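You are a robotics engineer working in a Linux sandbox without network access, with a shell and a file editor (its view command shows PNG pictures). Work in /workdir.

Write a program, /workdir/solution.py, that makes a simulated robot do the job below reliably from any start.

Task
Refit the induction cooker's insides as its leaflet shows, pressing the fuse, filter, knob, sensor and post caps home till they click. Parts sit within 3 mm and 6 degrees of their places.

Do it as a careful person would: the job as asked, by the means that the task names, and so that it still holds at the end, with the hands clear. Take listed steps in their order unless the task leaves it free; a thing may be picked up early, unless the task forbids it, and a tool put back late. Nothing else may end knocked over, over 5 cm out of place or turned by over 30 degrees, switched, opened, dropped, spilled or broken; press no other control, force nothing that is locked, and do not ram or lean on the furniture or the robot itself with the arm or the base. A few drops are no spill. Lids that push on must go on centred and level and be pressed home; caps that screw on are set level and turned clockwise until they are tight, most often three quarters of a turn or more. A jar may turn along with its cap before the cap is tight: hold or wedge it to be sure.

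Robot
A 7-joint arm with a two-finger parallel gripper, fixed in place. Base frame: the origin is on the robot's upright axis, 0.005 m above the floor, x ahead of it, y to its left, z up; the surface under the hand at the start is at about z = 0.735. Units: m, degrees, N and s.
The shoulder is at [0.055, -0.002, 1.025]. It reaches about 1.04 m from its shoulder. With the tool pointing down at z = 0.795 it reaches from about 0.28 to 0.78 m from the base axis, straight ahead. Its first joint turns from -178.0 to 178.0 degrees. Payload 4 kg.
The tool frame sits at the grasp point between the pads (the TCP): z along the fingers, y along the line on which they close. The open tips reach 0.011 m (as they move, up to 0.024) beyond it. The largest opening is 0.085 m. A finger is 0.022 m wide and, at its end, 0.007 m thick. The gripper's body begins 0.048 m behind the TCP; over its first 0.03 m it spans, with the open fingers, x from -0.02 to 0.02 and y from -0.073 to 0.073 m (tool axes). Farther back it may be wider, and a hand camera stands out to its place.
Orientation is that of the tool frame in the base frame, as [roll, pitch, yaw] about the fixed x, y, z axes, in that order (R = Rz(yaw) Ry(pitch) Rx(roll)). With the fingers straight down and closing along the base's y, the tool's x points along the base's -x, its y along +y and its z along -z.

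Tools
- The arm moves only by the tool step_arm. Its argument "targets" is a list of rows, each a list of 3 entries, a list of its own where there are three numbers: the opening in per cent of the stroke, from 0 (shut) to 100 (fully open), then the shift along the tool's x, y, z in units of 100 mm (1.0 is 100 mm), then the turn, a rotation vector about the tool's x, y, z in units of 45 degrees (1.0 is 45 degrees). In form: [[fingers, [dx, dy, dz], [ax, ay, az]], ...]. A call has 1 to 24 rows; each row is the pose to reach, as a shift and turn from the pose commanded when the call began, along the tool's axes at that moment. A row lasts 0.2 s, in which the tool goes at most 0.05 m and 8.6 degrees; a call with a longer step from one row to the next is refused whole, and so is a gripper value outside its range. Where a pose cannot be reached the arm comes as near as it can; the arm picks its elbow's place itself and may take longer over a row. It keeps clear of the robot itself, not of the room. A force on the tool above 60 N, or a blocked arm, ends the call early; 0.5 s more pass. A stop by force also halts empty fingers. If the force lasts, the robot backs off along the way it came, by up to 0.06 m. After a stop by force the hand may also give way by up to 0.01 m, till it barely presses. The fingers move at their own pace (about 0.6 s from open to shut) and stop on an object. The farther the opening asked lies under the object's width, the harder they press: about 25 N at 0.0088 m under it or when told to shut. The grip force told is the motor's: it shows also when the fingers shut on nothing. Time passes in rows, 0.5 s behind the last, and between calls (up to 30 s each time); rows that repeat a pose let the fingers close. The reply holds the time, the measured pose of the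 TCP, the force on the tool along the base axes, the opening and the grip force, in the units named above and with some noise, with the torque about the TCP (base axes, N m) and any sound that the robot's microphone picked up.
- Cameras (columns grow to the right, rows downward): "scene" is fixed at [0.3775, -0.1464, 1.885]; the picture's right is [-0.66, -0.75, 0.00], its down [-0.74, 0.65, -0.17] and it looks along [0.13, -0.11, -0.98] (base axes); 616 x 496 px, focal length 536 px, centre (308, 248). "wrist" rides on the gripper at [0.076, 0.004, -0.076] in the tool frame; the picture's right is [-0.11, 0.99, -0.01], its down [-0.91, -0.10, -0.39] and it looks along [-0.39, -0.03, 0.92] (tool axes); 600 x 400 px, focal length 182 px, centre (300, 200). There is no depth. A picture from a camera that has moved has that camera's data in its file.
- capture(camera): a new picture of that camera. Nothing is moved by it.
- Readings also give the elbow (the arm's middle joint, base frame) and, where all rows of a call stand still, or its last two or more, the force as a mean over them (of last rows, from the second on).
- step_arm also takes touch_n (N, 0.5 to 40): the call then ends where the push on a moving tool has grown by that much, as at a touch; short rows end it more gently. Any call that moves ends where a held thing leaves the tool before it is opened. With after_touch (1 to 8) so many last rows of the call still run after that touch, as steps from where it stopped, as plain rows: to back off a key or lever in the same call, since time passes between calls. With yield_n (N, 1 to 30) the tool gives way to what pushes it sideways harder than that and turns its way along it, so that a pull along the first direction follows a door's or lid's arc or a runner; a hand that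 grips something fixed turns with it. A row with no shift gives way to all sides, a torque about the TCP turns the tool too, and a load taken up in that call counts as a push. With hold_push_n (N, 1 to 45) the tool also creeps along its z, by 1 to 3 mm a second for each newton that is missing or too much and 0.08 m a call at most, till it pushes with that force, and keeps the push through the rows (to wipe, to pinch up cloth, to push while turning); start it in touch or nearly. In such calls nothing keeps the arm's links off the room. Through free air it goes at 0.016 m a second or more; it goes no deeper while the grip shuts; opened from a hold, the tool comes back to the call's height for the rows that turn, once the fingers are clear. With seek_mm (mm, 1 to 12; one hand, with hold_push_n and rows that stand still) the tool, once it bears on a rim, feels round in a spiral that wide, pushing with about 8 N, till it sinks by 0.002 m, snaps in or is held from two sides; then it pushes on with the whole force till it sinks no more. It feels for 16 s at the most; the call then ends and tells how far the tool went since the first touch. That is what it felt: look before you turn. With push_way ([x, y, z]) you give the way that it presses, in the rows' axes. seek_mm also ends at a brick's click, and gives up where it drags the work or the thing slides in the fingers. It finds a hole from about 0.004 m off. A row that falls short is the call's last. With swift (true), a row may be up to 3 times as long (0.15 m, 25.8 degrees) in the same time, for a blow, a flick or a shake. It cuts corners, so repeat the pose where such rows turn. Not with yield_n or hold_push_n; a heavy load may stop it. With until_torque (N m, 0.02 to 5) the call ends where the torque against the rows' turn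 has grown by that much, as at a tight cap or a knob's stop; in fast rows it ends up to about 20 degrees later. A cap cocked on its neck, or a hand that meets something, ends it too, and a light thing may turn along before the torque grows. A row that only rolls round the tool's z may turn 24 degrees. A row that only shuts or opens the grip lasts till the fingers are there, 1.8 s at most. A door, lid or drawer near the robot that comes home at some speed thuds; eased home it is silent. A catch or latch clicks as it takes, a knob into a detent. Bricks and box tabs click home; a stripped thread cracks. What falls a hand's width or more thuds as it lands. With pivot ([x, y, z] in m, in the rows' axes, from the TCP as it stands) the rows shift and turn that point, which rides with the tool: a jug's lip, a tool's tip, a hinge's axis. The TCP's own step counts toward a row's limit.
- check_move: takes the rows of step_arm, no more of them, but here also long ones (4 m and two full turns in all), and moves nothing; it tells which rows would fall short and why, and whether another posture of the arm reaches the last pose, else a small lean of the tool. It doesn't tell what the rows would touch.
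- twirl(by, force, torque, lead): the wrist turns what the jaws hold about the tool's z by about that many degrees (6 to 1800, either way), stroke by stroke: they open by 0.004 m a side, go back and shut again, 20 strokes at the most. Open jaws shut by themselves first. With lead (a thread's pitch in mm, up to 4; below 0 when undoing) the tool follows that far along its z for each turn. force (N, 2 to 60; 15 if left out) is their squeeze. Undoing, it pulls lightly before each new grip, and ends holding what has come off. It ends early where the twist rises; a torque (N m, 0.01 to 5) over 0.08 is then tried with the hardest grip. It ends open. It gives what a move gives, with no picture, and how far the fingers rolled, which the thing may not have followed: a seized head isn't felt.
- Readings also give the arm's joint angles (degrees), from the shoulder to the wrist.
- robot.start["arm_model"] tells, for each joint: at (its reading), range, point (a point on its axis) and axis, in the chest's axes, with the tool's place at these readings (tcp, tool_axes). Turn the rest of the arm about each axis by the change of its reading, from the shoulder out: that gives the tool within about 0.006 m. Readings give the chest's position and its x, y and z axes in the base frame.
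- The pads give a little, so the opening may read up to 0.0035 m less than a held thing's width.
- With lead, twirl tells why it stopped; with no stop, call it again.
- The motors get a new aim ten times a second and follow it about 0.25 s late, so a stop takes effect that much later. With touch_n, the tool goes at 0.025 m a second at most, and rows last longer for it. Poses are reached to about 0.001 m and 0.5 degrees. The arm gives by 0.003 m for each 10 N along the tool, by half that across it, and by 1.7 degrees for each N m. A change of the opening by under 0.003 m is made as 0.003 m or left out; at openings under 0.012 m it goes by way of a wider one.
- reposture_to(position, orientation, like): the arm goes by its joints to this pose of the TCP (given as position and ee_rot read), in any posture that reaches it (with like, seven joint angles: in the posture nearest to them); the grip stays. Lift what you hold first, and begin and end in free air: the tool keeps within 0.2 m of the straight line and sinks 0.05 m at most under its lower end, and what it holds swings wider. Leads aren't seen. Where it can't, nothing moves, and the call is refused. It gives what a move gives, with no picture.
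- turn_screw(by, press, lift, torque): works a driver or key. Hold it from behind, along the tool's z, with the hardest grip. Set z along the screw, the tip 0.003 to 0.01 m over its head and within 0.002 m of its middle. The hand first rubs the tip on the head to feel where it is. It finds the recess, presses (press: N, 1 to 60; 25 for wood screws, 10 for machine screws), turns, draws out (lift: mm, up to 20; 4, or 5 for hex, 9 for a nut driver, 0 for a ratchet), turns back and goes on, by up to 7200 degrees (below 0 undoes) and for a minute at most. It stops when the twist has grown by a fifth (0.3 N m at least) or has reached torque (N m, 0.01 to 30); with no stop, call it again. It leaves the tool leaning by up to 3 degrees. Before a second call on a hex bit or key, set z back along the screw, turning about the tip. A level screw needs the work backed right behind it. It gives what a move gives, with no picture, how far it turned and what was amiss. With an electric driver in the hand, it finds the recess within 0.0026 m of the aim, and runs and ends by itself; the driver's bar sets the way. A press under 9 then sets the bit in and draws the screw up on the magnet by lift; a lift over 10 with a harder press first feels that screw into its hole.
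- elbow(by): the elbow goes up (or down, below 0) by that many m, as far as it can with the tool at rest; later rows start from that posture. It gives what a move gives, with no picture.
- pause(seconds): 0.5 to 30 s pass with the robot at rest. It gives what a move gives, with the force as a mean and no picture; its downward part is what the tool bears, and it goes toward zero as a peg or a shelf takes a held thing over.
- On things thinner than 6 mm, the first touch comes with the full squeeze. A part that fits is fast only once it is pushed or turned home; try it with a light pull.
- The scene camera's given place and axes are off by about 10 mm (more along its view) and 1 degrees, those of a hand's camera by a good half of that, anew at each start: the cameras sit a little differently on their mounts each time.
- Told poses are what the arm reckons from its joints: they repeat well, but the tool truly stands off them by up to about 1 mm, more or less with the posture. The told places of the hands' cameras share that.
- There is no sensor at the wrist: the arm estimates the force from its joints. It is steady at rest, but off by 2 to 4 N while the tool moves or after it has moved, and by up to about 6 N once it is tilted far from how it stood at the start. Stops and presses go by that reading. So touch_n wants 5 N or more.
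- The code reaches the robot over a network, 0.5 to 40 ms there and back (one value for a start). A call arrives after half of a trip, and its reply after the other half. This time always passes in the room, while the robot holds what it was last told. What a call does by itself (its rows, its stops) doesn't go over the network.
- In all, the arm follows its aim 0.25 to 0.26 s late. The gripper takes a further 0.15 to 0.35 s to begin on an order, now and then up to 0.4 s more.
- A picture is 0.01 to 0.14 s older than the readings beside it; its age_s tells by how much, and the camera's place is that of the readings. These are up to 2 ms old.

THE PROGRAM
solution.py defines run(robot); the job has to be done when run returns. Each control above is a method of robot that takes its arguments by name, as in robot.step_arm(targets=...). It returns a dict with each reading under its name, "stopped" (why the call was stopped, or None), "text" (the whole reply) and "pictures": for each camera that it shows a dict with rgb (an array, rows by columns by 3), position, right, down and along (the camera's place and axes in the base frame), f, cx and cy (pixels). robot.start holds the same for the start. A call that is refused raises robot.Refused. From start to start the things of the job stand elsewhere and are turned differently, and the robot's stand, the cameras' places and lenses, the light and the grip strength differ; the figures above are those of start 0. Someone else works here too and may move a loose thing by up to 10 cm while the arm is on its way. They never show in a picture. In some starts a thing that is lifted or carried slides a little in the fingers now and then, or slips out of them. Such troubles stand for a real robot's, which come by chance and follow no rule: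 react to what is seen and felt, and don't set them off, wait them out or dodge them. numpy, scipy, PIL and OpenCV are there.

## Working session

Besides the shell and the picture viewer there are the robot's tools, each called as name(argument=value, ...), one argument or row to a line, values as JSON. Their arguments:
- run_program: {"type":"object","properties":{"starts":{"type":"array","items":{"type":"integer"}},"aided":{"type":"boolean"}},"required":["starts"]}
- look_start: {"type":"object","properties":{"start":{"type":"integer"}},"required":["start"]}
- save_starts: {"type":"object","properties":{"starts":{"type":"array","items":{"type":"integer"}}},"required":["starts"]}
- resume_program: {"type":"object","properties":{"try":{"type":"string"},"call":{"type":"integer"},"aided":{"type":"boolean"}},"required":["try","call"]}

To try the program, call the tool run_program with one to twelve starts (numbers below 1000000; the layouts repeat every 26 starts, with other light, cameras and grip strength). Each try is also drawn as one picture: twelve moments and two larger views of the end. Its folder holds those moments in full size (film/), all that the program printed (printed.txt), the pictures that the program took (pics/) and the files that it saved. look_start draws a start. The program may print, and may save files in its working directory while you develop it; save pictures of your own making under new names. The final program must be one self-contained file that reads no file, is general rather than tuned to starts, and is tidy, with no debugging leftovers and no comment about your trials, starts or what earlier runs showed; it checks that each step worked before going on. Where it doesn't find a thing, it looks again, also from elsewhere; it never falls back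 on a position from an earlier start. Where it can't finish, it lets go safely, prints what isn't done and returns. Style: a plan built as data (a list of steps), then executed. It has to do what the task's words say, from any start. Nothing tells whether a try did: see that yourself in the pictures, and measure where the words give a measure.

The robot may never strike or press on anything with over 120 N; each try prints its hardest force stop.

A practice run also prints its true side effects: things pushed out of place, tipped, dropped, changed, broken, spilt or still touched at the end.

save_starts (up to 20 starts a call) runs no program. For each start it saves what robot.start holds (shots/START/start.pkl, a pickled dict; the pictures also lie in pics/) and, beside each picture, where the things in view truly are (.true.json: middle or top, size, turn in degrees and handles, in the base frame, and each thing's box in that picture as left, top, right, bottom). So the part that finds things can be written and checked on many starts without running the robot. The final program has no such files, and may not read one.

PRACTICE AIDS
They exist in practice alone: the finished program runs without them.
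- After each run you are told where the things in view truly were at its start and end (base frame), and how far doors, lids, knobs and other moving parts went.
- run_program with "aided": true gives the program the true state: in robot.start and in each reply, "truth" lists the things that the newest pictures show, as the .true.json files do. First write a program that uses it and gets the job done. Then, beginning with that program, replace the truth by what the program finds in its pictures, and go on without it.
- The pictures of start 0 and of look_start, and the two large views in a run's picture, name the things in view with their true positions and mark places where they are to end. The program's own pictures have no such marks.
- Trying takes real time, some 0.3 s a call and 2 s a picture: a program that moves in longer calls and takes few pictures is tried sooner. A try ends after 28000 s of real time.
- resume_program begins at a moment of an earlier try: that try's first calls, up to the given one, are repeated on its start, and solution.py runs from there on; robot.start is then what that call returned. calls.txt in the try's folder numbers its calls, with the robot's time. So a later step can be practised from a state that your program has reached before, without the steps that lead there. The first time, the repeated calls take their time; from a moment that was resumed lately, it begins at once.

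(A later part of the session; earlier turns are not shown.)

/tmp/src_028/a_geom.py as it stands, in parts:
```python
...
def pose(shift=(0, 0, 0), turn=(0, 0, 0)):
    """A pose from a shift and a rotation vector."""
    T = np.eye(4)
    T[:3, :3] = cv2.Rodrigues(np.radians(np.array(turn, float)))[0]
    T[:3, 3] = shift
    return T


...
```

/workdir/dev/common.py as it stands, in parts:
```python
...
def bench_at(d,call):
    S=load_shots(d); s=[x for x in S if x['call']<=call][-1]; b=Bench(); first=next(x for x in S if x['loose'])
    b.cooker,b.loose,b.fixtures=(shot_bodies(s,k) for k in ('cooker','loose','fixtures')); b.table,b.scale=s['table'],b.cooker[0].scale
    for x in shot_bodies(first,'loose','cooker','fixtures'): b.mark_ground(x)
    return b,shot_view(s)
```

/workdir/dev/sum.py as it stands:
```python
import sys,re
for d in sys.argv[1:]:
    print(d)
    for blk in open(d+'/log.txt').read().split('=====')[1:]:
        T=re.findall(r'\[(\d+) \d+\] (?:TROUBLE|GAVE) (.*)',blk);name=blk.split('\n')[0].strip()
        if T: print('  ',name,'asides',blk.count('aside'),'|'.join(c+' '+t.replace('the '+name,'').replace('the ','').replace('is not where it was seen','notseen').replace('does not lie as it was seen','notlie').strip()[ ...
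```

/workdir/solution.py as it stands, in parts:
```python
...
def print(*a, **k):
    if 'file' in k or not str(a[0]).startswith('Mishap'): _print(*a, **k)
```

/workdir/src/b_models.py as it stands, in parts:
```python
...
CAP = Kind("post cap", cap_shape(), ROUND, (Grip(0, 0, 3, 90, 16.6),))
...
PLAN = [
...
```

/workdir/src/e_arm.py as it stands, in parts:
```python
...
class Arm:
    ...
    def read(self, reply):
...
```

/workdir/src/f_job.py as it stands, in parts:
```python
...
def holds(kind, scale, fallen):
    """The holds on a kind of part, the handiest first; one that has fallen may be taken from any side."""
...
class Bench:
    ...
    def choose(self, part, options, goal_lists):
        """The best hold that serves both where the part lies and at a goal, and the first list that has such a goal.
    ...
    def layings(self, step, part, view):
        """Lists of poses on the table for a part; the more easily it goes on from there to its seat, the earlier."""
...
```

```bash
cd /workdir && cat src/b_models.py
```

```text
# ---------------------------------------------------------------- the cooker's parts, at nominal size

COLOURS = dict(table=(146, 129, 99), black=(48, 45, 41), slate=(68, 65, 59), white=(212, 204, 186), green=(52, 90, 52),
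               lime=(58, 142, 72), navy=(58, 76, 110), blue=(72, 108, 150), red=(175, 54, 48), yellow=(190, 158, 36),
               copper=(110, 50, 18), brass=(150, 115, 36), wood=(135, 94, 56), metal=(160, 155, 141), hole=(36, 33, 30),
               grey=(100, 98, 90))
POSTS = ((-88, 33), (88, 33), (0, -81))
COIL_Y = 9
FIN_PITCH = 6.89
FUSE_HEIGHT = 13.2
BOTH = (-1, 1)


def pin(x, y, r, z0, z1, taper):
    return [rod(x, y, r, z0, z1 - taper, "metal", n=16), rod(x, y, r, z1 - taper, z1, "metal", 0.6 * r, n=16)]


def eyelet(x, y):
    return [rod(x, y, 4.75, 2, 2, "white"), rod(x, y, 3, 2.02, 2.02, "hole")]


def underside(r, colour):
    return moved(turned(x=180), rod(0, 0, r, 0, 0, colour))


def chassis_shape():
    solids = [box(0, 0, 240, 280, 4, 8, "slate"), box(0, 138.6, 240, 2.8, 8, 29.7, "slate"),
              box(0, -138.6, 234.4, 2.8, 8, 16.7, "slate"), box(0, 0, 160, 200, 0, 4, "slate")]
    solids += [rod(x, y, 5.4, 8, 14, "slate", n=16) for x in (-85, 0, 85) for y in (58, 118)]
    solids += [box(x, -117, 3.6, 23.6, 8, 13.8, "slate") for x in (-35, 45)]
    for k in BOTH:
        solids += [box(118.6 * k, -1.4, 2.8, 277.2, 8, 23.7, "slate"), rod(68 * k, -117, 5.4, 8, 14, "slate", n=16),
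                   box(55 + 24.45 * k, -35, 2.1, 28.8, 8, 17, "white"), box(55, -35 + 15.45 * k, 51, 2.1, 8, 17, "white")]
        solids += pin(85 * k, 58, 2.5, 14, 23, 2) + pin(68 * k, -117, 2.5, 14, 23, 2)
        solids += pin(-55 + 22.5 * k, -35 + 22.5 * k, 2, 8, 22, 1.5)
    for x, y in POSTS:
        solids += [rod(x, y, 6.9, 8, 18, "slate", n=16)] + pin(x, y, 3.5, 18, 60, 3)
    return Shape(solids)


def power_board_shape():
    solids = [box(0, 0, 190, 80, 0, 2, "green"), box(12, 18, 29.6, 17.6, 2, 27.3, "black"),
              box(12, -16, 29.6, 17.6, 2, 27.3, "black"), rod(62, 19, 13.6, 2, 16.4, "copper"),
              box(-48, -21, 11.8, 9.8, 2, 12.6, "yellow"), box(-71, -20.2, 17.7, 7.6, 2, 5.3, "black"),
              rod(-28, -22, 3, 2, 13.6, "metal", n=16), rod(85.8, 25.7, 4.6, 2, 16.6, "metal", n=16),
              rod(85.6, 7.5, 3.3, 2, 13.8, "metal", n=16)]
    for k in BOTH:
        solids += eyelet(85 * k, -30) + pin(-50 + 33 * k, 16, 1.9, 2, 13.6, 1.5)
        solids += [box(58 + 14 * k, -16, 5.8, 10.4, 2, 6.4, "brass"), box(58 + 21.1 * k, -16, 2.6, 7, 2, 11, "brass")]
        solids += [box(58 + 14 * k, -16 + 6.5 * j, 5.8, 2.6, 2, 13, "brass") for j in BOTH]
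    return Shape(solids)


def display_board_shape():
    solids = [box(0, 0, 150, 30, 0, 2, "navy"), box(-8, 0, 41.7, 17.6, 2, 15.9, "metal"),
              box(-8, 0, 41.6, 17.5, 15.9, 15.9, "black"), box(45, 0, 11.6, 11.6, 2, 8, "metal"),
              rod(45, 0, 2.9, 8, 17, "metal", n=16), rod(45, 0, 2.9, 17, 19, "metal", 2, n=16)]
    for k in BOTH:
        solids += eyelet(68 * k, 0) + [box(-47.5 + 6.5 * k, 0, 5.5, 5.5, 2, 5, "metal")]
    return Shape(solids)


def coil_shape():
    solids = [rod(0, 0, 74.9, 0, 4.7, "black", n=48), rod(0, 0, 70, 4.7, 8, "copper", n=48),
              rod(0, 0, 22.5, 8, 8, "black"), rod(0, 0, 15.9, 4.7, 17.6, "black"), rod(0, 0, 6.2, 17.6, 17.6, "hole")]
    for x, y in POSTS:
        r = np.hypot(x, y - COIL_Y)
        ear = prism(np.vstack([arc(r, 0, 10, -90, 90, 9), [(72, 10), (72, -10)]]), 0, 4.7, "black")
        solids += moved(at(yaw=heading((x, y - COIL_Y))), ear, rod(r, 0, 4.1, 4.7, 4.7, "hole"))
    for a in range(30, 360, 60):
        solids += moved(at(yaw=a), box(45, 0, 58, 2.8, 8, 8.6, "black"))
    return Shape(solids)


def heat_sink_shape():
    return Shape([box(0, 0, 77.7, 35.9, 0, 3.9, "metal", 2)] + [rod(33 * k, 0, 2.5, 3.9, 3.9, "hole") for k in BOTH]
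                 + [box(FIN_PITCH * (k - 3.5), 0, 1.5, 35.8, 3.9, 24.9, "metal") for k in range(8)])


def fan_shape():
    return Shape([box(0, 0, 55.8, 55.8, 0, 17.8, "black", 3.9), rod(0, 0, 24.9, 17.8, 17.8, "hole"),
                  rod(0, 0, 9, 17.82, 17.82, "red")]
                 + [rod(22.5 * k, 22.5 * j, 2.5, 17.8, 17.8, "hole") for k in BOTH for j in BOTH], 0.7)


def fuse_shape():
    return Shape(moved(turned(y=90), rod(0, 0, 4.8, -10, 10, "white"), rod(0, 0, 4.8, 10, 18.8, "metal"),
                       rod(0, 0, 4.8, -18.8, -10, "metal")), 0.5)


def cradle_shape():
    return Shape([box(0, 0, 50, 36, 0, 3.8, "wood")]
                 + [box(15 * k, 7 * j, 5.8, 2.7, 3.8, 13, "wood") for k in BOTH for j in BOTH])


def sensor_shape():
    return Shape([rod(0, 0, 5.3, 0, 8.2, "metal"), rod(0, 0, 11, 8.2, 15.5, "white"),
                  rod(0, 0, 11, 15.5, 18, "white", 10.1), rod(0, 0, 6, 18, 18, "metal"), *underside(5.3, "white")], 0.5)


def filter_shape():
    return Shape([box(0, 0, 43.6, 25.7, 0, 23.8, "yellow")], 0.7)


def knob_shape():
    return Shape([rod(0, 0, 12.8, 0, 14.8, "red"), *underside(3.4, "hole")], 0.5)


def sleeve_shape():
    return Shape([rod(0, 0, 7.9, 0, 27.8, "blue"), rod(0, 0, 4, 27.8, 27.8, "hole")], 0.5)


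def cap_shape():
    return Shape([rod(0, 0, 8.3, 0, 14.8, "lime"), *underside(4, "hole")], 0.5)


def leaflet_shape():
    rhombus = np.array([(-35, -12), (11, -27), (35, 12), (-10, 27)])
    card = [box(0, 150, 400, 290, -3, 0, "white"), box(113.5, 49, 56, 64, 0, 0, "black"),
            prism(1.3 * rhombus + (-38, 52), 0, 0, "black"), prism(rhombus + (-154, 213), 0, 0, "black")]
    card += [prism(rhombus + spot, 0, 0, "grey")
             for spot in ((-154, 45), (-154, 130), (0, 130), (77, 130), (-77, 213), (154, 213))]
    card += [box(*spot, 72, 58, 0, 0, "grey") for spot in ((-77, 130), (154, 130), (0, 213), (77, 213))]
    return Shape(moved(turned(x=59), *card), 2)


def fingertip(opening):
    """How far the fingers reach beyond the TCP."""
    return np.sqrt(57.5 ** 2 - (opening / 2 - 5.7) ** 2) - 33.3


def plate(outline, half_width):
    """A piece of the gripper with this outline in the tool's y and z."""
    return moved(turned(y=90) @ at(yaw=90), prism(np.array(outline), -half_width, half_width, "black"))


def link(a, b, half_width, r=6):
    way = heading(b - a)
    return plate(np.vstack([arc(*b, r, way - 90, way + 90, 5), arc(*a, r, way + 90, way + 270, 5)]), half_width)


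@lru_cache(100)
def hand_shape(opening):
    y, z = opening / 2, fingertip(opening)
    swing = heading((y - 5.7, z + 33.3)) - 57.3
    root, inner, outer, drive = np.array([(13, -77.9), (y + 7.9, z - 44.5), (y + 25.8, z - 50.6), (30.6, -83.9)])
    knuckle = arc(*drive, 32.1, swing, swing, 1)[0]
    finger = (plate([(y, z), (y, z - 37.2), (y + 6.6, z - 37.2), (y + 6.6, z)], 11)
              + plate([(y + 6, z - 6.9), (y + 6, z - 40), (y + 13.4, z - 40), (y + 13.1, z - 6.9)], 7.5)
              + link(inner, outer, 7.5) + link(inner, root, 12.2) + link(root + 0.66 * (inner - root), root, 17)
              + link(outer, knuckle, 12) + link(drive, knuckle, 10, 8))
    palm = [box(0, 0, 60, 76, -90, -63, "black", 16), rod(0, 0, 42, -150, -90, "black", n=12),
            rod(0, 0, 50, -350, -150, "black", n=12)]
    cameras = [box(80, 0, 56, 56, -110, -52, "black"), box(55, 0, 60, 100, -200, -110, "black")]
    return Shape(finger + moved(at(yaw=180), *finger) + palm + cameras)


# ---------------------------------------------------------------- the job

# A grip: its middle, the lowest height for the fingertips, the direction they close in, the width they hold,
# and the least lean of the hand (upright pads could jam between the fuse's end caps).
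Grip = namedtuple("Grip", "x y z yaw width lean", defaults=[0])
# A kind of part looks the same after a turn by its period; round parts are tried at every ROUND degrees.
# Its doubt is how much better than others it has to match a picture: it may have look-alikes, or the table's colour.
Kind = namedtuple("Kind", "name shape period grips weight doubt", defaults=[1, 0])
ROUND = 15

CHASSIS = Kind("chassis", chassis_shape(), 360, ())
LEAFLET = Kind("leaflet", leaflet_shape(), 360, ())
CRADLE = Kind("fuse rest", cradle_shape(), 180, ())
LOADED_CRADLE = Kind("fuse on its rest", Shape(CRADLE.shape.solids + moved(at(z=FUSE_HEIGHT), *fuse_shape().solids)), 180, ())
POWER_BOARD = Kind("power board", power_board_shape(), 360,
                   (Grip(12, 1, 7, 90, 52), Grip(12, 18, 8, 0, 30), Grip(12, -16, 14, 0, 30)), 3)
HEAT_SINK = Kind("heat sink", heat_sink_shape(), 180, (Grip(0, 0, 13, 90, 36), Grip(0, 0, 14.5, 0, 50)), doubt=-0.2)
FUSE = Kind("fuse", fuse_shape(), 180, (Grip(0, 0, -3.3, 90, 9.6, 18),))
FILTER = Kind("filter", filter_shape(), 180, (Grip(0, 0, 12, 90, 26), Grip(0, 0, 12, 0, 44)))
FAN = Kind("fan", fan_shape(), 90, (Grip(0, 0, 5, 90, 56),))
DISPLAY = Kind("display board", display_board_shape(), 360, (Grip(-5, 0, 4.5, 90, 18), Grip(-8, 0, 6.5, 0, 42)))
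KNOB = Kind("knob", knob_shape(), ROUND, (Grip(0, 0, 3, 90, 25.6),))
SLEEVE = Kind("sleeve", sleeve_shape(), ROUND, (Grip(0, 0, 12, 90, 16),))
COIL = Kind("coil", coil_shape(), 360, tuple(Grip(0, 0, 9.8, yaw, 32) for yaw in range(0, 180, ROUND)), 8)
SENSOR = Kind("heat sensor", sensor_shape(), ROUND, (Grip(0, 0, 9.7, 90, 22),), doubt=0.1)
CAP = Kind("post cap", cap_shape(), ROUND, (Grip(0, 0, 3, 90, 16.6),))

# A step: the part, what it goes on, its seat there, the height above the seat at which they meet, and how it is
# made to click: not at all, pressed from above once it is let go, or clipped in while it is still held.
Step = namedtuple("Step", "kind host seat entry click")
LAID, PRESSED, CLIPPED = range(3)
PLAN = [
    Step(POWER_BOARD, CHASSIS, at(0, 88, 14), 9, LAID),
    Step(HEAT_SINK, POWER_BOARD, at(-50, 16, 2), 12, LAID),
    Step(FUSE, POWER_BOARD, at(58, -16, 11.2), 7, CLIPPED),
    Step(FILTER, CHASSIS, at(55, -35, 8), 9, PRESSED),
    Step(FAN, CHASSIS, at(-55, -35, 8), 14, LAID),
    Step(DISPLAY, CHASSIS, at(0, -117, 14), 9, LAID),
    Step(KNOB, DISPLAY, at(45, 0, 9.1), 10, PRESSED),
    *[Step(SLEEVE, CHASSIS, at(x, y, 18), 42, LAID) for x, y in POSTS],
    Step(COIL, CHASSIS, at(0, COIL_Y, 46), 14, LAID),
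    Step(SENSOR, COIL, at(0, 0, 9.6), 8, PRESSED),
    *[Step(CAP, CHASSIS, at(x, y, 51), 9, PRESSED) for x, y in POSTS],
]
```

```bash
cd /workdir && export OMP_NUM_THREADS=1 && cat > /tmp/t1.py <<'E'
exec(open('dev/common.py').read())
def note(*a): print(*a)
b,view=bench_at('runs/035_start40', 986)
print([(x.kind.name,x.middle,x.pose[2,:3]) for x in b.loose])
part=b.loose[-1]; step=PLAN[len(b.cooker)-1]
t=time.time()
hold,poses=b.choose(part, holds(CAP, b.scale, True), b.layings(step, part, view))
print(time.time()-t, hold and hold[1:], poses and poses[0][2,:3])
E
python3 /tmp/t1.py; python3 dev/sum.py runs/035_* runs/034_*
```

```text
[('post cap', array([ 199.08, -555.81,  745.41]), array([0., 0., 1.])), ('post cap', array([  76.05, -596.3 ,  745.41]), array([0., 0., 1.])), ('post cap', array([ 532.54, -283.08,  746.3 ]), array([-1.,  0., -0.]))]
hold inf 24 False
hold inf 24 False
hold inf 24 False
hold inf 24 False
hold inf 24 False
hold inf 24 False
hold inf 24 False
hold inf 24 False
hold inf 24 False
hold 110.71313221986634 24 ((np.float64(16.041725858161307), np.float64(22.041725858161307), np.float64(97.0)), array([-29.65, 538.3 , 764.44, -44.58, -42.12, -42.73]))
12.167786836624146 (np.float64(16.041725858161307), np.float64(22.041725858161307), np.float64(97.0)) [0. 0. 1.]
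runs/035_start40
   power board asides 1 51 hold does not suit seat
   knob asides 5 327 DROPPED knob|587 hand cannot get at
   post cap asides 10 852 DROPPED post cap|1112 hand cannot get at|1375 hand cannot get at|1379 it found no way there; nothing mov|1379 UP  could not be fitted
   post cap asides 10 1402 fingers did not close on|1444 arm fell short (stopped in row 7: |1711 hand cannot get at|1974 hand cannot get at|1974 UP  could not be fitted
   post cap asides 15 2003 DROPPED post cap|2258 hand cannot get at|2521 hand cannot get at|2782 hand cannot get at|2782 UP  could not be fitted
runs/035_start42
   knob asides 1 263 DROPPED knob
   post cap asides 0 571 DROPPED post cap
   post cap asides 15 663 DROPPED post cap|924 hand cannot get at|1186 hand cannot get at|1448 hand cannot get at|1448 UP  could not be fitted
   post cap asides 10 1468 notlie|1492 fingers did not close on|1759 hand cannot get at|2024 hand cannot get at|2024 UP  could not be fitted
runs/035_start50
   knob asides 3 314 DROPPED knob
   post cap asides 0 732 DROPPED post cap
   post cap asides 0 824 DROPPED post cap
   post cap asides 1 914 DROPPED post cap
runs/035_start51
   knob asides 2 267 DROPPED knob|357 notlie
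   post cap asides 0 692 DROPPED post cap
   post cap asides 10 774 notseen|803 DROPPED post cap|1061 hand cannot get at|1322 hand cannot get at|1322 UP  could not be fitted
   post cap asides 0 1342 notlie|1364 notlie|1397 DROPPED post cap|1444 notlie|1444 UP  could not be fitted
runs/034_start40
   knob asides 0 264 DROPPED knob
   post cap asides 0 534 DROPPED post cap
   post cap asides 25 626 DROPPED post cap|880 hand cannot get at|1133 hand cannot get at|1392 hand cannot get at|1658 hand cannot get at|1921 hand cannot get at|1921 UP  could not be fitted
   post cap asides 21 1942 fingers did not close on|2206 hand cannot get at|2262 arm was stopped on its way (stoppe|2519 hand cannot get at|2778 hand cannot get at|3036 hand cannot get at|3036 UP  could not be fitted
runs/034_start41
   knob asides 0 262 DROPPED knob
   sleeve asides 0 363 does not sit in its place
   post cap asides 0 536 DROPPED post cap
   post cap asides 0 629 DROPPED post cap
   post cap asides 0 723 DROPPED post cap|740 notseen
runs/034_start42
   knob asides 4 264 DROPPED knob|312 arm was stopped on its way (stoppe
   post cap asides 19 723 DROPPED post cap|982 hand cannot get at|1243 hand cannot get at|1509 hand cannot get at|1717 part could not be lifted|1770 arm was stopped on its way (stoppe|1770 UP  could not be fitted
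   post cap asides 7 1798 DROPPED post cap|1895 part could not be lifted|1940 arm fell short (stopped in row 7: |2205 hand cannot get at|2257 arm fell short (stopped in row 6: |2305 arm fell short (stopped in row 5: |2305 UP  could not be fitted
   post cap asides 25 2327 fingers did not close on|2586 hand cannot get at|2840 arm fell short (stopped in row 5: |3098 hand cannot get at|3356 hand cannot get at|3621 hand cannot get at|3621 UP  could not be fitted
runs/034_start49
   knob asides 1 267 DROPPED knob
   post cap asides 1 640 DROPPED post cap
   post cap asides 0 785 DROPPED post cap
   post cap asides 2 880 DROPPED post cap
```

```bash
cd /workdir && cat src/c_view.py
```

```text
# ---------------------------------------------------------------- pictures and edge fitting

def tone(rgb):
    """Log brightness (halved), red over green and blue over yellow; shade changes only the first."""
    r, g, b = np.moveaxis(np.log(np.maximum(np.float32(rgb), 0) + 12), -1, 0)
    return np.stack([(r + g + b) / 6, r - g, b - (r + g) / 2], -1)


TONES = tone(list(COLOURS.values()))
VAGUE = np.isin(list(COLOURS), ("metal", "hole"))
SIDE_SHADE, HOLE_SHADE = 0.27, 0.15
EDGE_NOISE = 0.5
ASKEW = (5, 5, 5, 15, 15, 15)


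class Camera:
    """What is learnt about a camera: the shift and turn that correct its told place, and how it shows colours."""

    def __init__(self):
        self.lens, self.tones = np.zeros(6), TONES.copy()


def sample(image, pixels, how=cv2.INTER_LINEAR):
    return cv2.remap(image, pixels.astype(np.float32), None, how)


class Body:
    """A thing of some kind at a pose."""

    def __init__(self, kind, where, scale=1.0):
        self.kind, self.shape, self.pose, self.scale = kind, kind.shape, where, scale

    @property
    def frame(self):
        return self.pose * [self.scale, self.scale, self.scale, 1]

    @property
    def middle(self):
        return apply(self.frame, self.shape.middle)

    @property
    def corners(self):
        return apply(self.frame, self.shape.corners)

    @property
    def radius(self):
        return norm(self.shape.high - self.shape.low) * self.scale / 2

    @property
    def foot(self):
        return np.r_[self.middle[:2], self.corners[:, 2].min()]

    @property
    def is_upright(self):
        return self.pose[2, 2] > 0.9

    @property
    def period(self):
        """The turn about the upright after which it looks the same."""
        return self.kind.period if abs(self.pose[2, 2]) > 0.9 else 360

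    @property
    def is_level(self):
        return abs(self.pose[2, :3]).max() > 0.99999

    @property
    def play(self):
        """The spread of its pose: on a level surface it can only shift and turn."""
        return (10, 10, 0.03, 0.01, 0.01, 0.01 if self.period == ROUND else 10) if self.is_level else ASKEW

    def posed(self, where):
        return Body(self.kind, where, self.scale)

    def cast(self, eye, rays):
        back = inv(self.frame)
        depth, solid, normal = self.shape.cast(apply(back, eye), rays @ back[:3, :3].T)
        colours = np.array([list(COLOURS).index(s.colour) for s in self.shape.solids])
        return depth, colours[solid], normal @ self.pose[:3, :3].T

    def gap(self, other, limit):
        """The room between two bodies (below 0: they overlap), up to limit."""
        apart = cdist(*(apply(b.frame, b.shape.centres) for b in (self, other)))
        if (apart > np.add.outer(self.shape.radii * self.scale, other.shape.radii * other.scale) + limit).all():
            return limit
        return min(a.shape.gap(apply(inv(a.frame) @ b.frame, b.shape.sparse), limit / a.scale) * a.scale
                   for a, b in ((self, other), (other, self)))

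    def is_near(self, other, distance):
        return self.gap(other, distance + 1) < distance

    def overlaps(self, other):
        core = Body(self.kind, self.pose @ pose(self.shape.middle * self.scale / 2), self.scale / 2)
        return core.gap(other, 0) < -0.4


def hand(tool, opening):
    return Body(Kind("hand", hand_shape(round(opening, 1)), 360, ()), tool)


class View:
    """A picture, with the hand as it stood if that is in it."""

    def __init__(self, picture, camera, gripper=None):
        self.rgb, self.lens, self.tones, self.hand = np.float32(picture["rgb"]), camera.lens, camera.tones, gripper
        self.told = pose(np.array(picture["position"]) * 1000)
        self.told[:3, :3] = Rotation.from_matrix(np.array([picture[k] for k in ("right", "down", "along")]).T).as_matrix()
        self.optics = np.array([picture["f"], picture["cx"] - 0.5, picture["cy"] - 0.5])

    def camera(self, lens=None):
        lens = self.lens if lens is None else lens
        f, cx, cy = self.optics
        return np.array([[f, 0, cx, 0], [0, f, cy, 0], [0, 0, 1, 0]]) @ inv(self.told @ pose(lens[:3], lens[3:6]))

    @property
    def eye(self):
        return apply(self.told, self.lens[:3])

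    def rays(self, pixels, lens=None):
        return np.c_[pixels, np.ones(len(pixels))] @ inv(self.camera(lens)[:, :3]).T

    def shows(self, pixels, margin=4):
        return ((pixels > margin) & (pixels < np.array(self.rgb.shape[1::-1]) - 1 - margin)).all(-1)

    def trace(self, pixels, bodies):
        """What the pixels would show of the bodies: depth, body's number, colour's number and normal."""
        rays, n = self.rays(pixels), len(pixels)
        depth, owner, colour, normal = np.full(n, 1e5), np.full(n, -1), np.zeros(n, int), np.zeros((n, 3))
        for k, body in enumerate(bodies):
            t, paint, face = body.cast(self.eye, rays)
            first = t < depth
            depth[first], owner[first], colour[first], normal[first] = t[first], k, paint[first], face[first]
        return depth, owner, colour, normal


class Outline:
    """The points on a body's edges that a view should show, with the change of colour expected across them."""

    def __init__(self, body, view, others=(), pitch=1.5):
        shape, P = body.shape, view.camera() @ body.frame
        sight = apply(inv(body.frame), view.eye) - shape.points
        a, b = (sight * shape.face_a).sum(1) > 0, (sight * shape.face_b).sum(1) > 0
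        index = np.flatnonzero((a != b) | (a & shape.creased))
        pixels = project(P, shape.points[index])
        step = project(P, shape.points[index] + shape.tangents[index] * shape.spacing) - pixels
        keep = view.shows(pixels) & (shape.rank[index] * pitch < norm(step, axis=1))
        points, pixels, across = shape.points[index[keep]], pixels[keep], unit(step[keep])[:, ::-1] * [1, -1]
        bodies = [body, *others] + ([view.hand] if view.hand not in (None, body) else [])
        traced = view.trace(np.vstack([pixels + 0.2 * across, pixels - 0.2 * across]), bodies)
        depth, owner, colour, normal = (v.reshape(2, len(points), *v.shape[1:]) for v in traced)
        distance = apply(P, points)[:, 2]
        slack = 2.5 * distance / view.optics[0]
        differs = ((colour[0] != colour[1]) | ((normal[0] * normal[1]).sum(1) < 0.8)
                   | (abs(depth[0] - depth[1]) > 4 * slack))
        keep = differs & ((owner == 0) & (abs(depth - distance) < slack)).any(0) & (depth > distance - slack).all(0)
        self.view, self.points, self.across = view, points[keep], across[keep]
        self.contrast = np.subtract(*view.tones[colour[:, keep]])
        self.plain = (norm(self.contrast, axis=1) > 0.25) & ~VAGUE[colour[:, keep]].any(0)

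    def match(self, P, window):
        """For each point, the likeliest edge within the window (pixels) and how much it is to be trusted."""
        pixels = project(P, self.points)
        if not len(pixels):
            return pixels, np.zeros(0)
        steps = np.arange(-np.ceil(2 * window) - 3, np.ceil(2 * window) + 4) / 2
        line = pixels[:, None] + steps[:, None] * self.across[:, None]
        along = self.across[:, None, ::-1] * [0.5, -0.5]
        profile = sum(sample(self.view.rgb, line + k * along, cv2.INTER_CUBIC) for k in (-1, 1)) / 2
        light = np.maximum(profile, 0) ** 2 / (2 * np.maximum(profile.mean((1, 2), keepdims=True), 20))
        slope = norm(light[:, 2:] - light[:, :-2], axis=2)
        before, here, after = slope[:, :-2], slope[:, 1:-1], slope[:, 2:]
        tones = tone(profile)
        alike = (unit(tones[:, 4:] - tones[:, :-4]) * unit(self.contrast)[:, None]).sum(2)
        agrees = np.where(self.plain[:, None], np.clip(2 * alike - 0.4, 0, 1), min(1, 1.5 / window))
        strength = here ** 2 / (here ** 2 + (6 + 0.1 * profile[:, 2:-2].mean(2)) ** 2)
        trust = ((here >= before) & (here > after)) * strength * agrees
        best = np.arange(len(pixels)), (trust * np.sqrt(here) * np.exp(-(steps[2:-2] / window) ** 2)).argmax(1)
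        bend = np.minimum(before[best] - 2 * here[best] + after[best], -1e-6)
        offset = steps[2:-2][best[1]] + np.clip((before[best] - after[best]) / bend / 4, -0.25, 0.25)
        return pixels + offset[:, None] * self.across, trust[best] ** 2


def fit_edges(outlines, cameras, x, spread, windows):
    """Adjust x, expected within spread of 0, till the outlines lie on edges under the projections cameras(x).

    Returns x, its covariance and, for each outline, how well each of its points is borne out.
    """
    x, spread = np.array(x, float), np.array(spread, float)
    for window in windows:
        start = np.array(cameras(x))
        slopes = np.stack([(np.array(cameras(x + 1e-3 * e)) - start) / 1e-3 for e in np.eye(len(x))], -1)
        rows, misses, trusts = [], [], []
        for outline, P, slope in zip(outlines, start, slopes):
            found, trust = outline.match(P, window)
            points, pixels = np.c_[outline.points, np.ones(len(found))], project(P, outline.points)
            line = np.c_[outline.across, -(outline.across * pixels).sum(1)] / (points @ P[2])[:, None]
            rows.append((line[:, :, None] * points[:, None]).reshape(-1, 12) @ slope.reshape(12, -1))
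            misses.append(((found - pixels) * outline.across).sum(1))
            trusts.append(trust)
        J, miss, trust, step = np.vstack(rows), np.hstack(misses), np.hstack(trusts), 0 * x
        for _ in range(5):
            weight = trust / (1 + ((miss - J @ step) / (0.6 * window)) ** 2) ** 2 / EDGE_NOISE ** 2
            covariance = inv((J.T * weight) @ J + np.diag(spread ** -2))
            step = covariance @ (J.T @ (weight * miss) - x / spread ** 2)
        x += step
    return x, covariance, [np.sqrt(t) * np.exp(-((m - r @ step) / 0.7) ** 2) for r, m, t in zip(rows, misses, trusts)]


def share(support):
    return sum(s.sum() for s in support) / (sum(map(len, support)) + 3)


Fit = namedtuple("Fit", "move support")
# The stages of a fit, each with the windows (pixels) in which edges are sought.
NEAR = ((3, 2), (1.5, 1, 1))
FAR_OFF = ((7, 5, 4), *NEAR)


def fit(bodies, views, spread, others=(), axes=np.eye(4), stages=NEAR):
    """The move that brings the bodies, as one, onto their edges; spread is the error expected along and about the axes."""
    centre = shifted(axes, bodies[0].middle - axes[:3, 3])
    x = np.zeros(6)

    def move(x):
        return centre @ pose(x[:3], x[3:]) @ inv(centre)

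    def cameras(x):
        return [P @ body.frame for P in [view.camera() @ move(x) for view in views] for body in bodies]

    for windows in stages:
        now = [body.posed(move(x) @ body.pose) for body in bodies]
        outlines = [Outline(body, view, [b for b in (*now, *others) if b is not body]) for view in views for body in now]
        x, _, support = fit_edges(outlines, cameras, x, spread, windows)
    return Fit(move(x), share(support))
```

```bash
cd /workdir && cat src/d_find.py
```

```text
# ---------------------------------------------------------------- finding things

Patch = namedtuple("Patch", "points tones inside")
Find = namedtuple("Find", "score likeness support body")


def grid(*axes):
    return np.stack(np.meshgrid(*axes), -1).reshape(-1, len(axes))


def with_rim(mask, width):
    return cv2.distanceTransform(np.uint8(~mask), cv2.DIST_L2, 3).ravel() <= width


def plumb(body, spots, side=1):
    """The height and colour of a body over these (x, y), seen from above (side 1) or below (-1)."""
    far = np.r_[body.middle[:2], side * 1e5]
    depth, colour, _ = body.cast(far, (np.c_[spots, np.zeros(len(spots))] - far) / 1e5)
    return side * (1e5 - np.minimum(depth, 2e5)), colour


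def breadth(body):
    return np.median(body.shape.high - body.shape.low) * body.scale


def sector(height, step, radii=(330, 980), azimuths=(-108, 40)):
    """Spots on the table around the robot."""
    spots = grid(*[np.arange(-radii[1], radii[1], step)] * 2)
    spots = spots[(np.digitize(norm(spots, axis=1), radii) == 1) & (np.digitize(heading(spots.T), azimuths) == 1)]
    return np.c_[spots + SHOULDER[:2], np.full(len(spots), height)]


def disc(middle, radius, step):
    spots = grid(*[np.arange(-(radius // step), radius // step + 1) * step] * 2, [0])
    return middle + spots[norm(spots, axis=1) <= radius]


def put(body, place):
    """The body with its middle at a place (x, y, z, turn)."""
    return body.posed(at(*place) @ pose(-body.middle) @ body.pose)


def peaks(places, scores, apart, period, count):
    """The best places that differ from each other."""
    places = places[np.argsort(-scores)[:20000]]
    for _ in range(count):
        if len(places):
            yield places[0]
            off = places - places[0]
            places = places[(norm(off[:, :2], axis=1) > apart) | (abs(wrap(off[:, 3], period)) > 30)]


def climb(match, place, steps):
    for shrink in (1, 1, 0.5, 0.25, 0.125):
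        places = place + grid(*[(-step, 0, step) if step else (0,) for step in steps]) * shrink
        place = places[match(places).argmax()]
    return place


def best_first(finds):
    return sorted(finds, key=lambda find: -find.score)


class Backdrop:
    """A picture, set against what the table and the known bodies account for."""

    def __init__(self, view, known):
        self.view = view
        self.seen = tone(cv2.GaussianBlur(view.rgb, (0, 0), 0.6))
        self.background = np.tile(np.float32([*view.tones[0], 1e5]), (*view.rgb.shape[:2], 1))
        self.add(*known, *[view.hand] * bool(view.hand))

    def add(self, *bodies):
        rows, columns = self.view.rgb.shape[:2]
        for body in bodies:
            corners = np.clip(project(self.view.camera(), body.corners), 0, (columns - 1, rows - 1)).astype(int)
            pixels = grid(*[np.arange(low, high, 2) for low, high in zip(corners.min(0), corners.max(0))])
            depth, tones = self.render(pixels + 0.5, [body])
            front = depth < self.background[pixels[:, 1], pixels[:, 0], 3]
            for du, dv in grid((0, 1), (0, 1)):
                self.background[pixels[front, 1] + dv, pixels[front, 0] + du] = np.c_[tones, depth][front]
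        self.unexplained = self.seen - self.background[..., :3]

    def render(self, pixels, bodies):
        depth, owner, colour, normal = self.view.trace(pixels, bodies)
        return depth, self.view.tones[colour] - np.outer((owner >= 0) * (1 - abs(normal[:, 2])), (SIDE_SHADE, 0, 0))

    def plan_patch(self, body):
        """Points on and around a body, as from straight above."""
        low, high = body.corners.min(0), body.corners.max(0)
        for pitch in (np.sqrt(breadth(body) * 0.6), 1.8):
            xs, ys = (np.arange(low[k] - 2.5 * pitch, high[k] + 3 * pitch, pitch) for k in (0, 1))
            (top, colour), (bottom, _) = (plumb(body, grid(xs, ys), side) for side in (1, -1))
            inside = top > bottom
            if inside.mean() > 0.1:
                break
        keep = with_rim(inside.reshape(len(ys), -1), 2)
        heights = NearestNDInterpolator(grid(xs, ys)[inside], (top + bottom)[inside] / 2)(grid(xs, ys))
        return Patch(np.c_[grid(xs, ys), heights][keep] - body.middle, self.view.tones[colour[keep]], inside[keep])

    def seen_patch(self, body):
        """Points on and around a body, as this picture would show it."""
        view = self.view
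        corners = np.clip(project(view.camera(), body.corners), -100, 700)
        low, high, distance = corners.min(0), corners.max(0), apply(view.camera(), body.middle)[2]
        pitch = max(1, np.sqrt((high - low).prod()) / 32)
        rim = max(2.5 * pitch, np.sqrt(breadth(body)) * view.optics[0] / max(distance, 50))
        xs, ys = (np.arange(low[k] - rim, high[k] + rim, pitch) for k in (0, 1))
        depth, tones = self.render(grid(xs, ys), [body])
        inside = depth < 1e4
        keep = with_rim(inside.reshape(len(ys), -1), rim / pitch) | ~inside.any()
        points = view.eye + view.rays(grid(xs, ys)) * np.where(inside, depth, distance)[:, None]
        return Patch(points[keep] - body.middle, tones[keep], inside[keep])

    def likeness(self, patch, places):
        """For each place (x, y, z, turn), how well the patch accounts for the picture there: at best 1."""
        if len(places) > 1000:
            return np.hstack([self.likeness(patch, part) for part in np.array_split(places, len(places) // 500)])
        frames = np.zeros((len(places), 4, 4))
        frames[:, :3, :3] = Rotation.from_rotvec(places[:, 3:] * UP, degrees=True).as_matrix()
        frames[:, :3, 3], frames[:, 3, 3] = places[:, :3], 1
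        u, v, depth = np.float32(self.view.camera() @ frames).swapaxes(0, 1) @ np.float32(np.c_[patch.points, patch.inside * 0 + 1].T)
        depth = np.maximum(depth, 10)
        seen = cv2.remap(self.unexplained, u / depth, v / depth, cv2.INTER_LINEAR)
        behind = cv2.remap(self.background, u / depth, v / depth, cv2.INTER_NEAREST)
        visible = np.float32(depth < behind[..., 3] + 2)
        own, count = visible * patch.inside, visible.sum(1) + 1e-3
        alike, total = 0, 0.002 * count
        for k, allowance in enumerate((0.95, 0.75, 0.75)):
            a, b = seen[..., k] * visible, (np.float32(patch.tones[:, k]) - behind[..., k]) * own
            sum_a, sum_b = a.sum(1), b.sum(1)
            alike += 2 * ((a * b).sum(1) - allowance * sum_a * sum_b / count)
            total += (a * a + b * b).sum(1) - allowance * (sum_a ** 2 + sum_b ** 2) / count
        return alike / total * np.minimum(1, own.sum(1) / (0.5 * patch.inside.sum() + 1e-3))

    def by_stripes(self, body, area, count):
        """Poses of the heat sink at which the picture has the stripes of its fins."""
        spots, pitch = area(6), FIN_PITCH * body.scale
        low, high = spots.min(0) - 40, spots.max(0) + 40
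        xs, ys = (np.arange(low[k], high[k], 2) for k in (0, 1))
        plane = grid(xs, ys, [np.median(spots[:, 2]) + 2 * body.middle[2]]).reshape(len(ys), -1, 3)
        pixels = project(self.view.camera(), plane)
        flat = sample(self.seen[..., 0], pixels)
        bare = (sample(self.background[..., 3], pixels, cv2.INTER_NEAREST) > apply(self.view.camera(), plane)[..., 2])
        flat = np.tanh(12 * (cv2.GaussianBlur(flat, (0, 0), 0.5) - cv2.GaussianBlur(flat, (0, 0), 1.5))) * bare
        column, row = np.round((spots - low)[:, :2] / 2).astype(int).T
        places, scores = [], []
        for turn in range(0, 180, 5):
            way = at(yaw=turn)[:3, 0]
            wave = np.complex64(flat * np.exp(2j * np.pi * np.float32(plane @ way / pitch)))
            wave = cv2.GaussianBlur(np.dstack([wave.real, wave.imag]), (0, 0), 6)[row, column] @ (1, 1j)
            onto_gap = wrap((np.angle(wave) / (2 * np.pi) + 0.5) * pitch - spots @ way, pitch)
            places.append(np.c_[spots + np.outer(onto_gap, way) + (0, 0, body.middle[2]), np.full(len(spots), turn)])
            scores.append(abs(wave))
        for place in peaks(np.vstack(places), np.hstack(scores), 40, 30, count):
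            for shift in np.arange(-1, 1.1, 0.5) * pitch:
                yield body.posed(put(body, place).pose @ at(shift))


class Search:
    """Seeks things in what some pictures show beyond the known bodies."""

    def __init__(self, views, known=()):
        self.views, self.known = views, list(known)
        self.backdrops = [Backdrop(view, known) for view in views]

    def add(self, body):
        self.known.append(body)
        for backdrop in self.backdrops:
            backdrop.add(body)

    def matcher(self, patch_of, body, average=np.mean):
        """A function that gives the pictures' likeness to a body at some places."""
        patches = [(backdrop, patch_of(backdrop, body)) for backdrop in self.backdrops]
        return lambda places: average([b.likeness(patch, np.array(places)) for b, patch in patches], 0)

    def judge(self, body, spread):
        """Fit a body that is nearly in place to its edges, and tell how well it matches the pictures."""
        move, support = fit([body], self.views, spread, self.known, stages=FAR_OFF if spread is ASKEW else NEAR)
        body = body.posed(move @ body.pose)
        (likeness,) = self.matcher(Backdrop.seen_patch, body, np.median)([np.r_[body.middle, 0]])
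        return Find(likeness + support, likeness, support, body)

    def settled(self, body, steps):
        return put(body, climb(self.matcher(Backdrop.seen_patch, body), np.r_[body.middle, 0], steps))

    def by_colour(self, body, area, count):
        """Poses of a body, on any of the spots that area(step) lists, at which the pictures have its colours."""
        step, period, view = min(breadth(body) / 3, 25), body.period, self.views[0]
        turn = 0 if period == ROUND else min(np.degrees(step / body.radius), 20)
        match, steps = self.matcher(Backdrop.plan_patch, body), np.array([step, step, 0, turn]) / 2
        spots, turns = area(step) + (0, 0, body.middle[2]), np.arange(0, period, turn or period)
        spots = spots[view.shows(project(view.camera(), spots), -60)]
        if not len(spots):
            return []
        places = np.c_[np.repeat(spots, len(turns), 0), np.tile(turns, len(spots))]
        places = [climb(match, place, steps) for place in peaks(places, match(places), 2.5 * step, period, 4 * count)]
        origin, arm = put(body, places[match(places).argmax()]).pose[:3, 3], body.middle - body.pose[:3, 3]
        about = [np.r_[apply(at(*origin, yaw), arm), yaw] for yaw in range(0, period, 3)]
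        places = np.array(places + [climb(match, about[match(about).argmax()], steps / 2)])
        return [self.settled(put(body, p), steps) for p in peaks(places, match(places), 2.5 * step, period, count)]

    def find(self, body, area, count):
        """The best matches of a body, turned about the upright and shifted over an area; in several views, also askew."""
        guesses = self.by_colour(body, area, count)
        if body.kind is HEAT_SINK and body.is_upright:
            guesses += self.backdrops[0].by_stripes(body, area, count)
        finds = best_first(self.judge(guess, guess.play) for guess in guesses)
        if len(self.views) > 1:
            finds += [self.judge(self.settled(find.body, (2, 2, 5, 0)), ASKEW) for find in finds[:count]]
        return best_first(finds)

    def find_any_size(self, kind, scales, area):
        finds = []
        for *_, body in self.find(Body(kind, np.eye(4), np.median(scales)), area, 3)[:1]:
            for scale in scales:
                finds += self.find(Body(kind, np.eye(4), scale), partial(disc, body.foot, 60), 2)
        return best_first(finds)


def right_end_up(body, views, others):
    """A knob or cap, turned end for end if the pictures show its dark hole at the other end."""
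    height, votes = body.shape.high[2], 0
    for view in views:
        eye = apply(inv(body.frame), view.eye)
        points = apply(body.frame, np.c_[np.vstack([arc(0, 0, 2), arc(0, 0, 6)]), np.full(48, height * (eye[2] > 0))])
        pixels = project(view.camera(), points)
        in_sight = view.shows(pixels) & (view.trace(pixels, [body, view.hand, *others])[1] == 0)
        if abs(unit(eye)[2]) > 0.35 and in_sight.mean() > 0.8:
            middle, ring = tone(sample(view.rgb, pixels.reshape(2, -1, 2)))[..., 0]
            note('hole', eye[2] > 0, np.median(ring) - np.percentile(middle, 25))
            votes += np.sign(eye[2]) * (np.median(ring) - np.percentile(middle, 25) - HOLE_SHADE)
    return body.posed(body.pose @ at(z=height * body.scale) @ turned(x=180)) if votes > 0 else body


# ---------------------------------------------------------------- calibration

LENS_SPREAD = np.array([7, 7, 10, 0.6, 0.6, 0.6])


def learn_table(view, height):
    pixels = project(view.camera(), sector(height, 12, (520, 800), (-75, -15)))
    if view.shows(pixels).any():
        view.tones[0] = np.median(tone(sample(view.rgb, pixels[None, view.shows(pixels)])[0]), 0)


def learn_cast(view, bodies):
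    """Take the camera's colour cast from the light and the dark faces of known bodies."""
    backdrop = Backdrop(view, bodies)
    known, light = backdrop.background[..., 3] < 1e4, backdrop.background[..., 0] > 2.4
    casts = [np.median(backdrop.unexplained[faces], 0) for faces in (known & light, known & ~light) if faces.any()]
    view.tones[1:] += np.mean(casts or [0], 0) * np.array([0.5, 1, 1])


def fit_lens(view, bodies, spread, stages):
    """Correct the camera's place till the bodies lie on their edges, and tell how well they do."""
    for windows in stages:
        outlines = [Outline(body, view, [b for b in bodies if b is not body], 3) for body in bodies]
        view.lens[:], _, support = fit_edges(outlines, lambda x: [view.camera(x) @ b.frame for b in bodies],
                                             view.lens, spread, windows)
    return share(support)


def seek_lens(view, bodies, spread, guesses):
    trials = []
    for view.lens[:] in guesses:
        trials.append((fit_lens(view, bodies, spread, ((8, 6, 4, 3), (2, 1.5, 1))), tuple(view.lens)))
    support, view.lens[:] = max(trials)
    return support


def lens_from_fingers(views):
    """Place the hand's camera by the fingers, which stand out dark in the brightest of all its views."""
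    view = copy(views[0])
    view.rgb = np.max([v.rgb for v in views], 0)
    return seek_lens(view, [view.hand], (10, 10, 10, 0.02, 0.02, 0.02), grid(*[(-7, 0, 7)] * 2, (-12, 0, 12), *[[0]] * 3))


def lens_from_chassis(views, chassis):
    """Fit the hand's camera and the chassis' pose and size together; gives the chassis and its poorest support."""
    lens = views[0].lens

    def changed(x):
        return Body(CHASSIS, chassis.pose @ pose(x[6:9], x[9:12]), chassis.scale + x[12] / 100)

    def cameras(x):
        return [v.camera(x[:6]) @ b.frame for v in views for b in (changed(x), v.hand)]

    for windows in ((8, 6, 4), (4, 3, 2), (1.5, 1, 1)):
        outlines = [Outline(b, v, pitch=pitch) for v in views for b, pitch in ((chassis, 1.5), (v.hand, 6))]
        x, _, support = fit_edges(outlines, cameras, np.r_[lens, np.zeros(7)],
                                  np.r_[LENS_SPREAD, 20, 20, 20, 0.05, 0.05, 5, 5], windows)
        lens[:], chassis = x[:6], changed(x)
    return chassis, min(share([s]) for s in support[::2])


def lens_from_known(view, chassis):
    """Place the fixed camera by the chassis, whose true pose is known."""
    finds = Search([view]).find_any_size(CHASSIS, chassis.scale * np.arange(0.94, 1.07, 0.03), partial(disc, chassis.foot, 90))
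    guesses = [np.r_[apply(inv(view.told) @ chassis.frame @ inv(find.body.frame), view.eye), 0, 0, 0] for find in finds[:4]]
    return seek_lens(view, [chassis], 2 * LENS_SPREAD, [np.zeros(6)] + [g for g in guesses if norm(g) < 120])
```

```bash
cd /workdir && export OMP_NUM_THREADS=1 && sh dev/fl.sh runs/035_start40 327 60 | cut -c1-220; cat dev/fl.sh
```

```text
[327 51] TROUBLE DROPPED knob
[344 54] inspect [1.7 0.87 0.82] [85.49 30. -0.03] [ 0. -0. 1.] (([ 0.66, 0.24, -1.41]), 180)
[356 55] examine [1.6 0.87 0.73] [-0. -0. 1.] (([ 0.51, 0.16, -1.36]), 180)
[356 55] hole True 0.78673124
[356 55] hole True 0.9533651
[356 55] hole True 0.91426826
[356 55] hole True 0.68368804
[359 70] hold 193.883 96 ((24, 30, 177), ([-31.94, 583.07, 760.83, 37.94, 36.89, -47.32]))
[373 70] aside [-30.23 543.24 766.53 90.62 -30.59 -0.42] [ 1. 0. -0.]
[390 70] straighten [19.7, 36.0, 87.0, 92.0, -35.9, 86.5, -37.9]
[394 72] inspect [1.45 0.88 0.57] [ 4.09 1.7 -4. ] [-1. 0. 0.] (([-0.09, -0.7 , -0.69]), 86)
[407 73] examine [1.57 0.87 0.8 ] [-1. -0.08 0.06] (([ 0.19, 0.07, -0.07]), 86)
[407 73] hole True 0.0119616985
[407 73] hole True 0.014425516
[407 73] hole False 0.48144627
[410 88] hold 89.575 96 ((24, 34, 60), ([-33.62, 548.58, 767.28, 92.39, 26.36, 5.67]))
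[424 88] aside [-32.71 540.22 766.68 2.43 3.6 -30.59] [ 1. 0. -0.]
[435 88] straighten [-23.8, 16.3, 12.3, 90.4, -3.5, 73.7, 6.3]
[446 90] inspect [1.58 0.89 0.69] [ 0.81 -1.31 -4. ] [-1. -0. 0.] (([ 0.19, 0.31, -0.69]), 86)
[459 91] examine [1.57 0.87 0.8 ] [-0.99 -0.12 0.05] (([0.72, 0.19, 0.03]), 86)
[459 91] hole True 0.001155138
[459 91] hole False 0.65231514
[459 91] hole False 0.5610938
[459 91] hole True 0.014434099
[462 105] hold 144.507 96 ((24, 30, 116), ([-32.93, 548.7 , 769.27, 0.83, 7.7 , -26.62]))
[476 105] aside [-32.71 547.37 776.98 4.52 3.91 -28.58] [1. 0. 0.]
[486 105] straighten [-36.6, 16.4, -5.2, 90.2, 1.8, 73.2, 3.0]
[497 107] inspect [1.59 0.89 0.7 ] [ 1.26 -0.84 -4. ] [-1. -0. -0.] (([-0.26, 0.84, -0.7 ]), 86)
[510 108] examine [1.58 0.87 0.81] [-0.99 -0.12 0.05] (([ 0.21, 0.69, -0.17]), 86)
[510 108] hole True 0.015612602
[510 108] hole False 0.61247635
[510 108] hole False 0.5879272
[510 108] hole True 0.0061602592
[513 123] hold 144.104 96 ((24, 30, 116), ([-32.85, 548.81, 769.46, 0.64, 7.46, -26.81]))
[527 123] aside [-32.8 547.47 773.6 3.11 6.25 -29.68] [1. 0. 0.]
[537 124] straighten [-39.8, 17.0, -9.4, 89.6, 3.0, 73.9, 0.2]
[548 126] inspect [1.54 0.89 0.65] [ 0.47 -1.65 -4. ] [-1. 0. -0.] (([ 0.53, -0.35, -0.7 ]), 90)
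[561 127] examine [1.64 0.86 0.78] [-1. -0. -0.] (([ 0.77, -0.25, -0.66]), 90)
[561 127] hole True 0.029105425
[561 127] hole False 0.62079144
[561 127] hole False 0.55108976
[561 127] hole True 0.013940811
[564 135] hold 114.250 24 ((24, 34, 60), ([ -32.78, 541.57, 766.94, -177.11, 1.51, -29.96]))
[578 135] aside [-30.95 553.15 762.4 -73.73 -57.89 -15.81] [ 0. -0. 1.]
[587 135] TROUBLE the hand cannot get at the knob
[609 138] inspect [1.65 0.91 0.75] [ 0. -0.54 -0.01] [-0. -0. 1.] (([ 1. , 0.54, -1.4 ]), 0)
[622 139] examine [1.59 0.89 0.8 ] [ 0. -0.01 1. ] (([ 1.11, 0.34, -0.71]), 0)
[622 139] hole True 0.00812006
[622 139] hole True 0.006503582
[622 139] hole True -0.01240921
[622 139] hole True 0.00611639
[622 140] hold 14.272 24 ((24, 34, 0), ([-32.57, 557.45, 764.27, -28.82, -0.35, -0.64]))
[640 140] held -0.584 1.143 0.655 0.581 24.700 (([-1.12, 0.08, -0.21]), 1)
[643 140] held -0.243 0.776 0.620 0.581 24.700 (([-0.81, 0.2 , -0.22]), 1)
[651 142] pressing 11.074
[657 142] pressed 16 [ 356.1 -435.4 799.2] [ 0.2 2.4 16.9]
[658 142] >> step_arm {'hold_push_n': 26} None {'heard': 'snap'}
[658 142] pressed 26 [ 355.5 -435.3 798.1] [-1.5 0.9 27.7]
[663 142] ===== sleeve
[668 142] inspect [1.42 0.81 0.61] [ 0.53 0.15 -0. ] [-0. -0. 1.] (([ 0.21, 0.52, -0.69]), 0)
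# fl.sh run first count : the story of a recovery
awk -v a=$2 '{split($1,x,"["); if (x[2]>=a) print}' $1/log.txt | grep -v 'hold inf\| track \| cooker \| seated \|touch_n\| lowered\| width' | sed 's/np.float64(\([0-9]*\)[0-9.]*)/\1/g; s/np.int64(\([0-9]*\))/\1/g; s/array//g; s/  */ /g' | head -$3 | cut -c1-170
```

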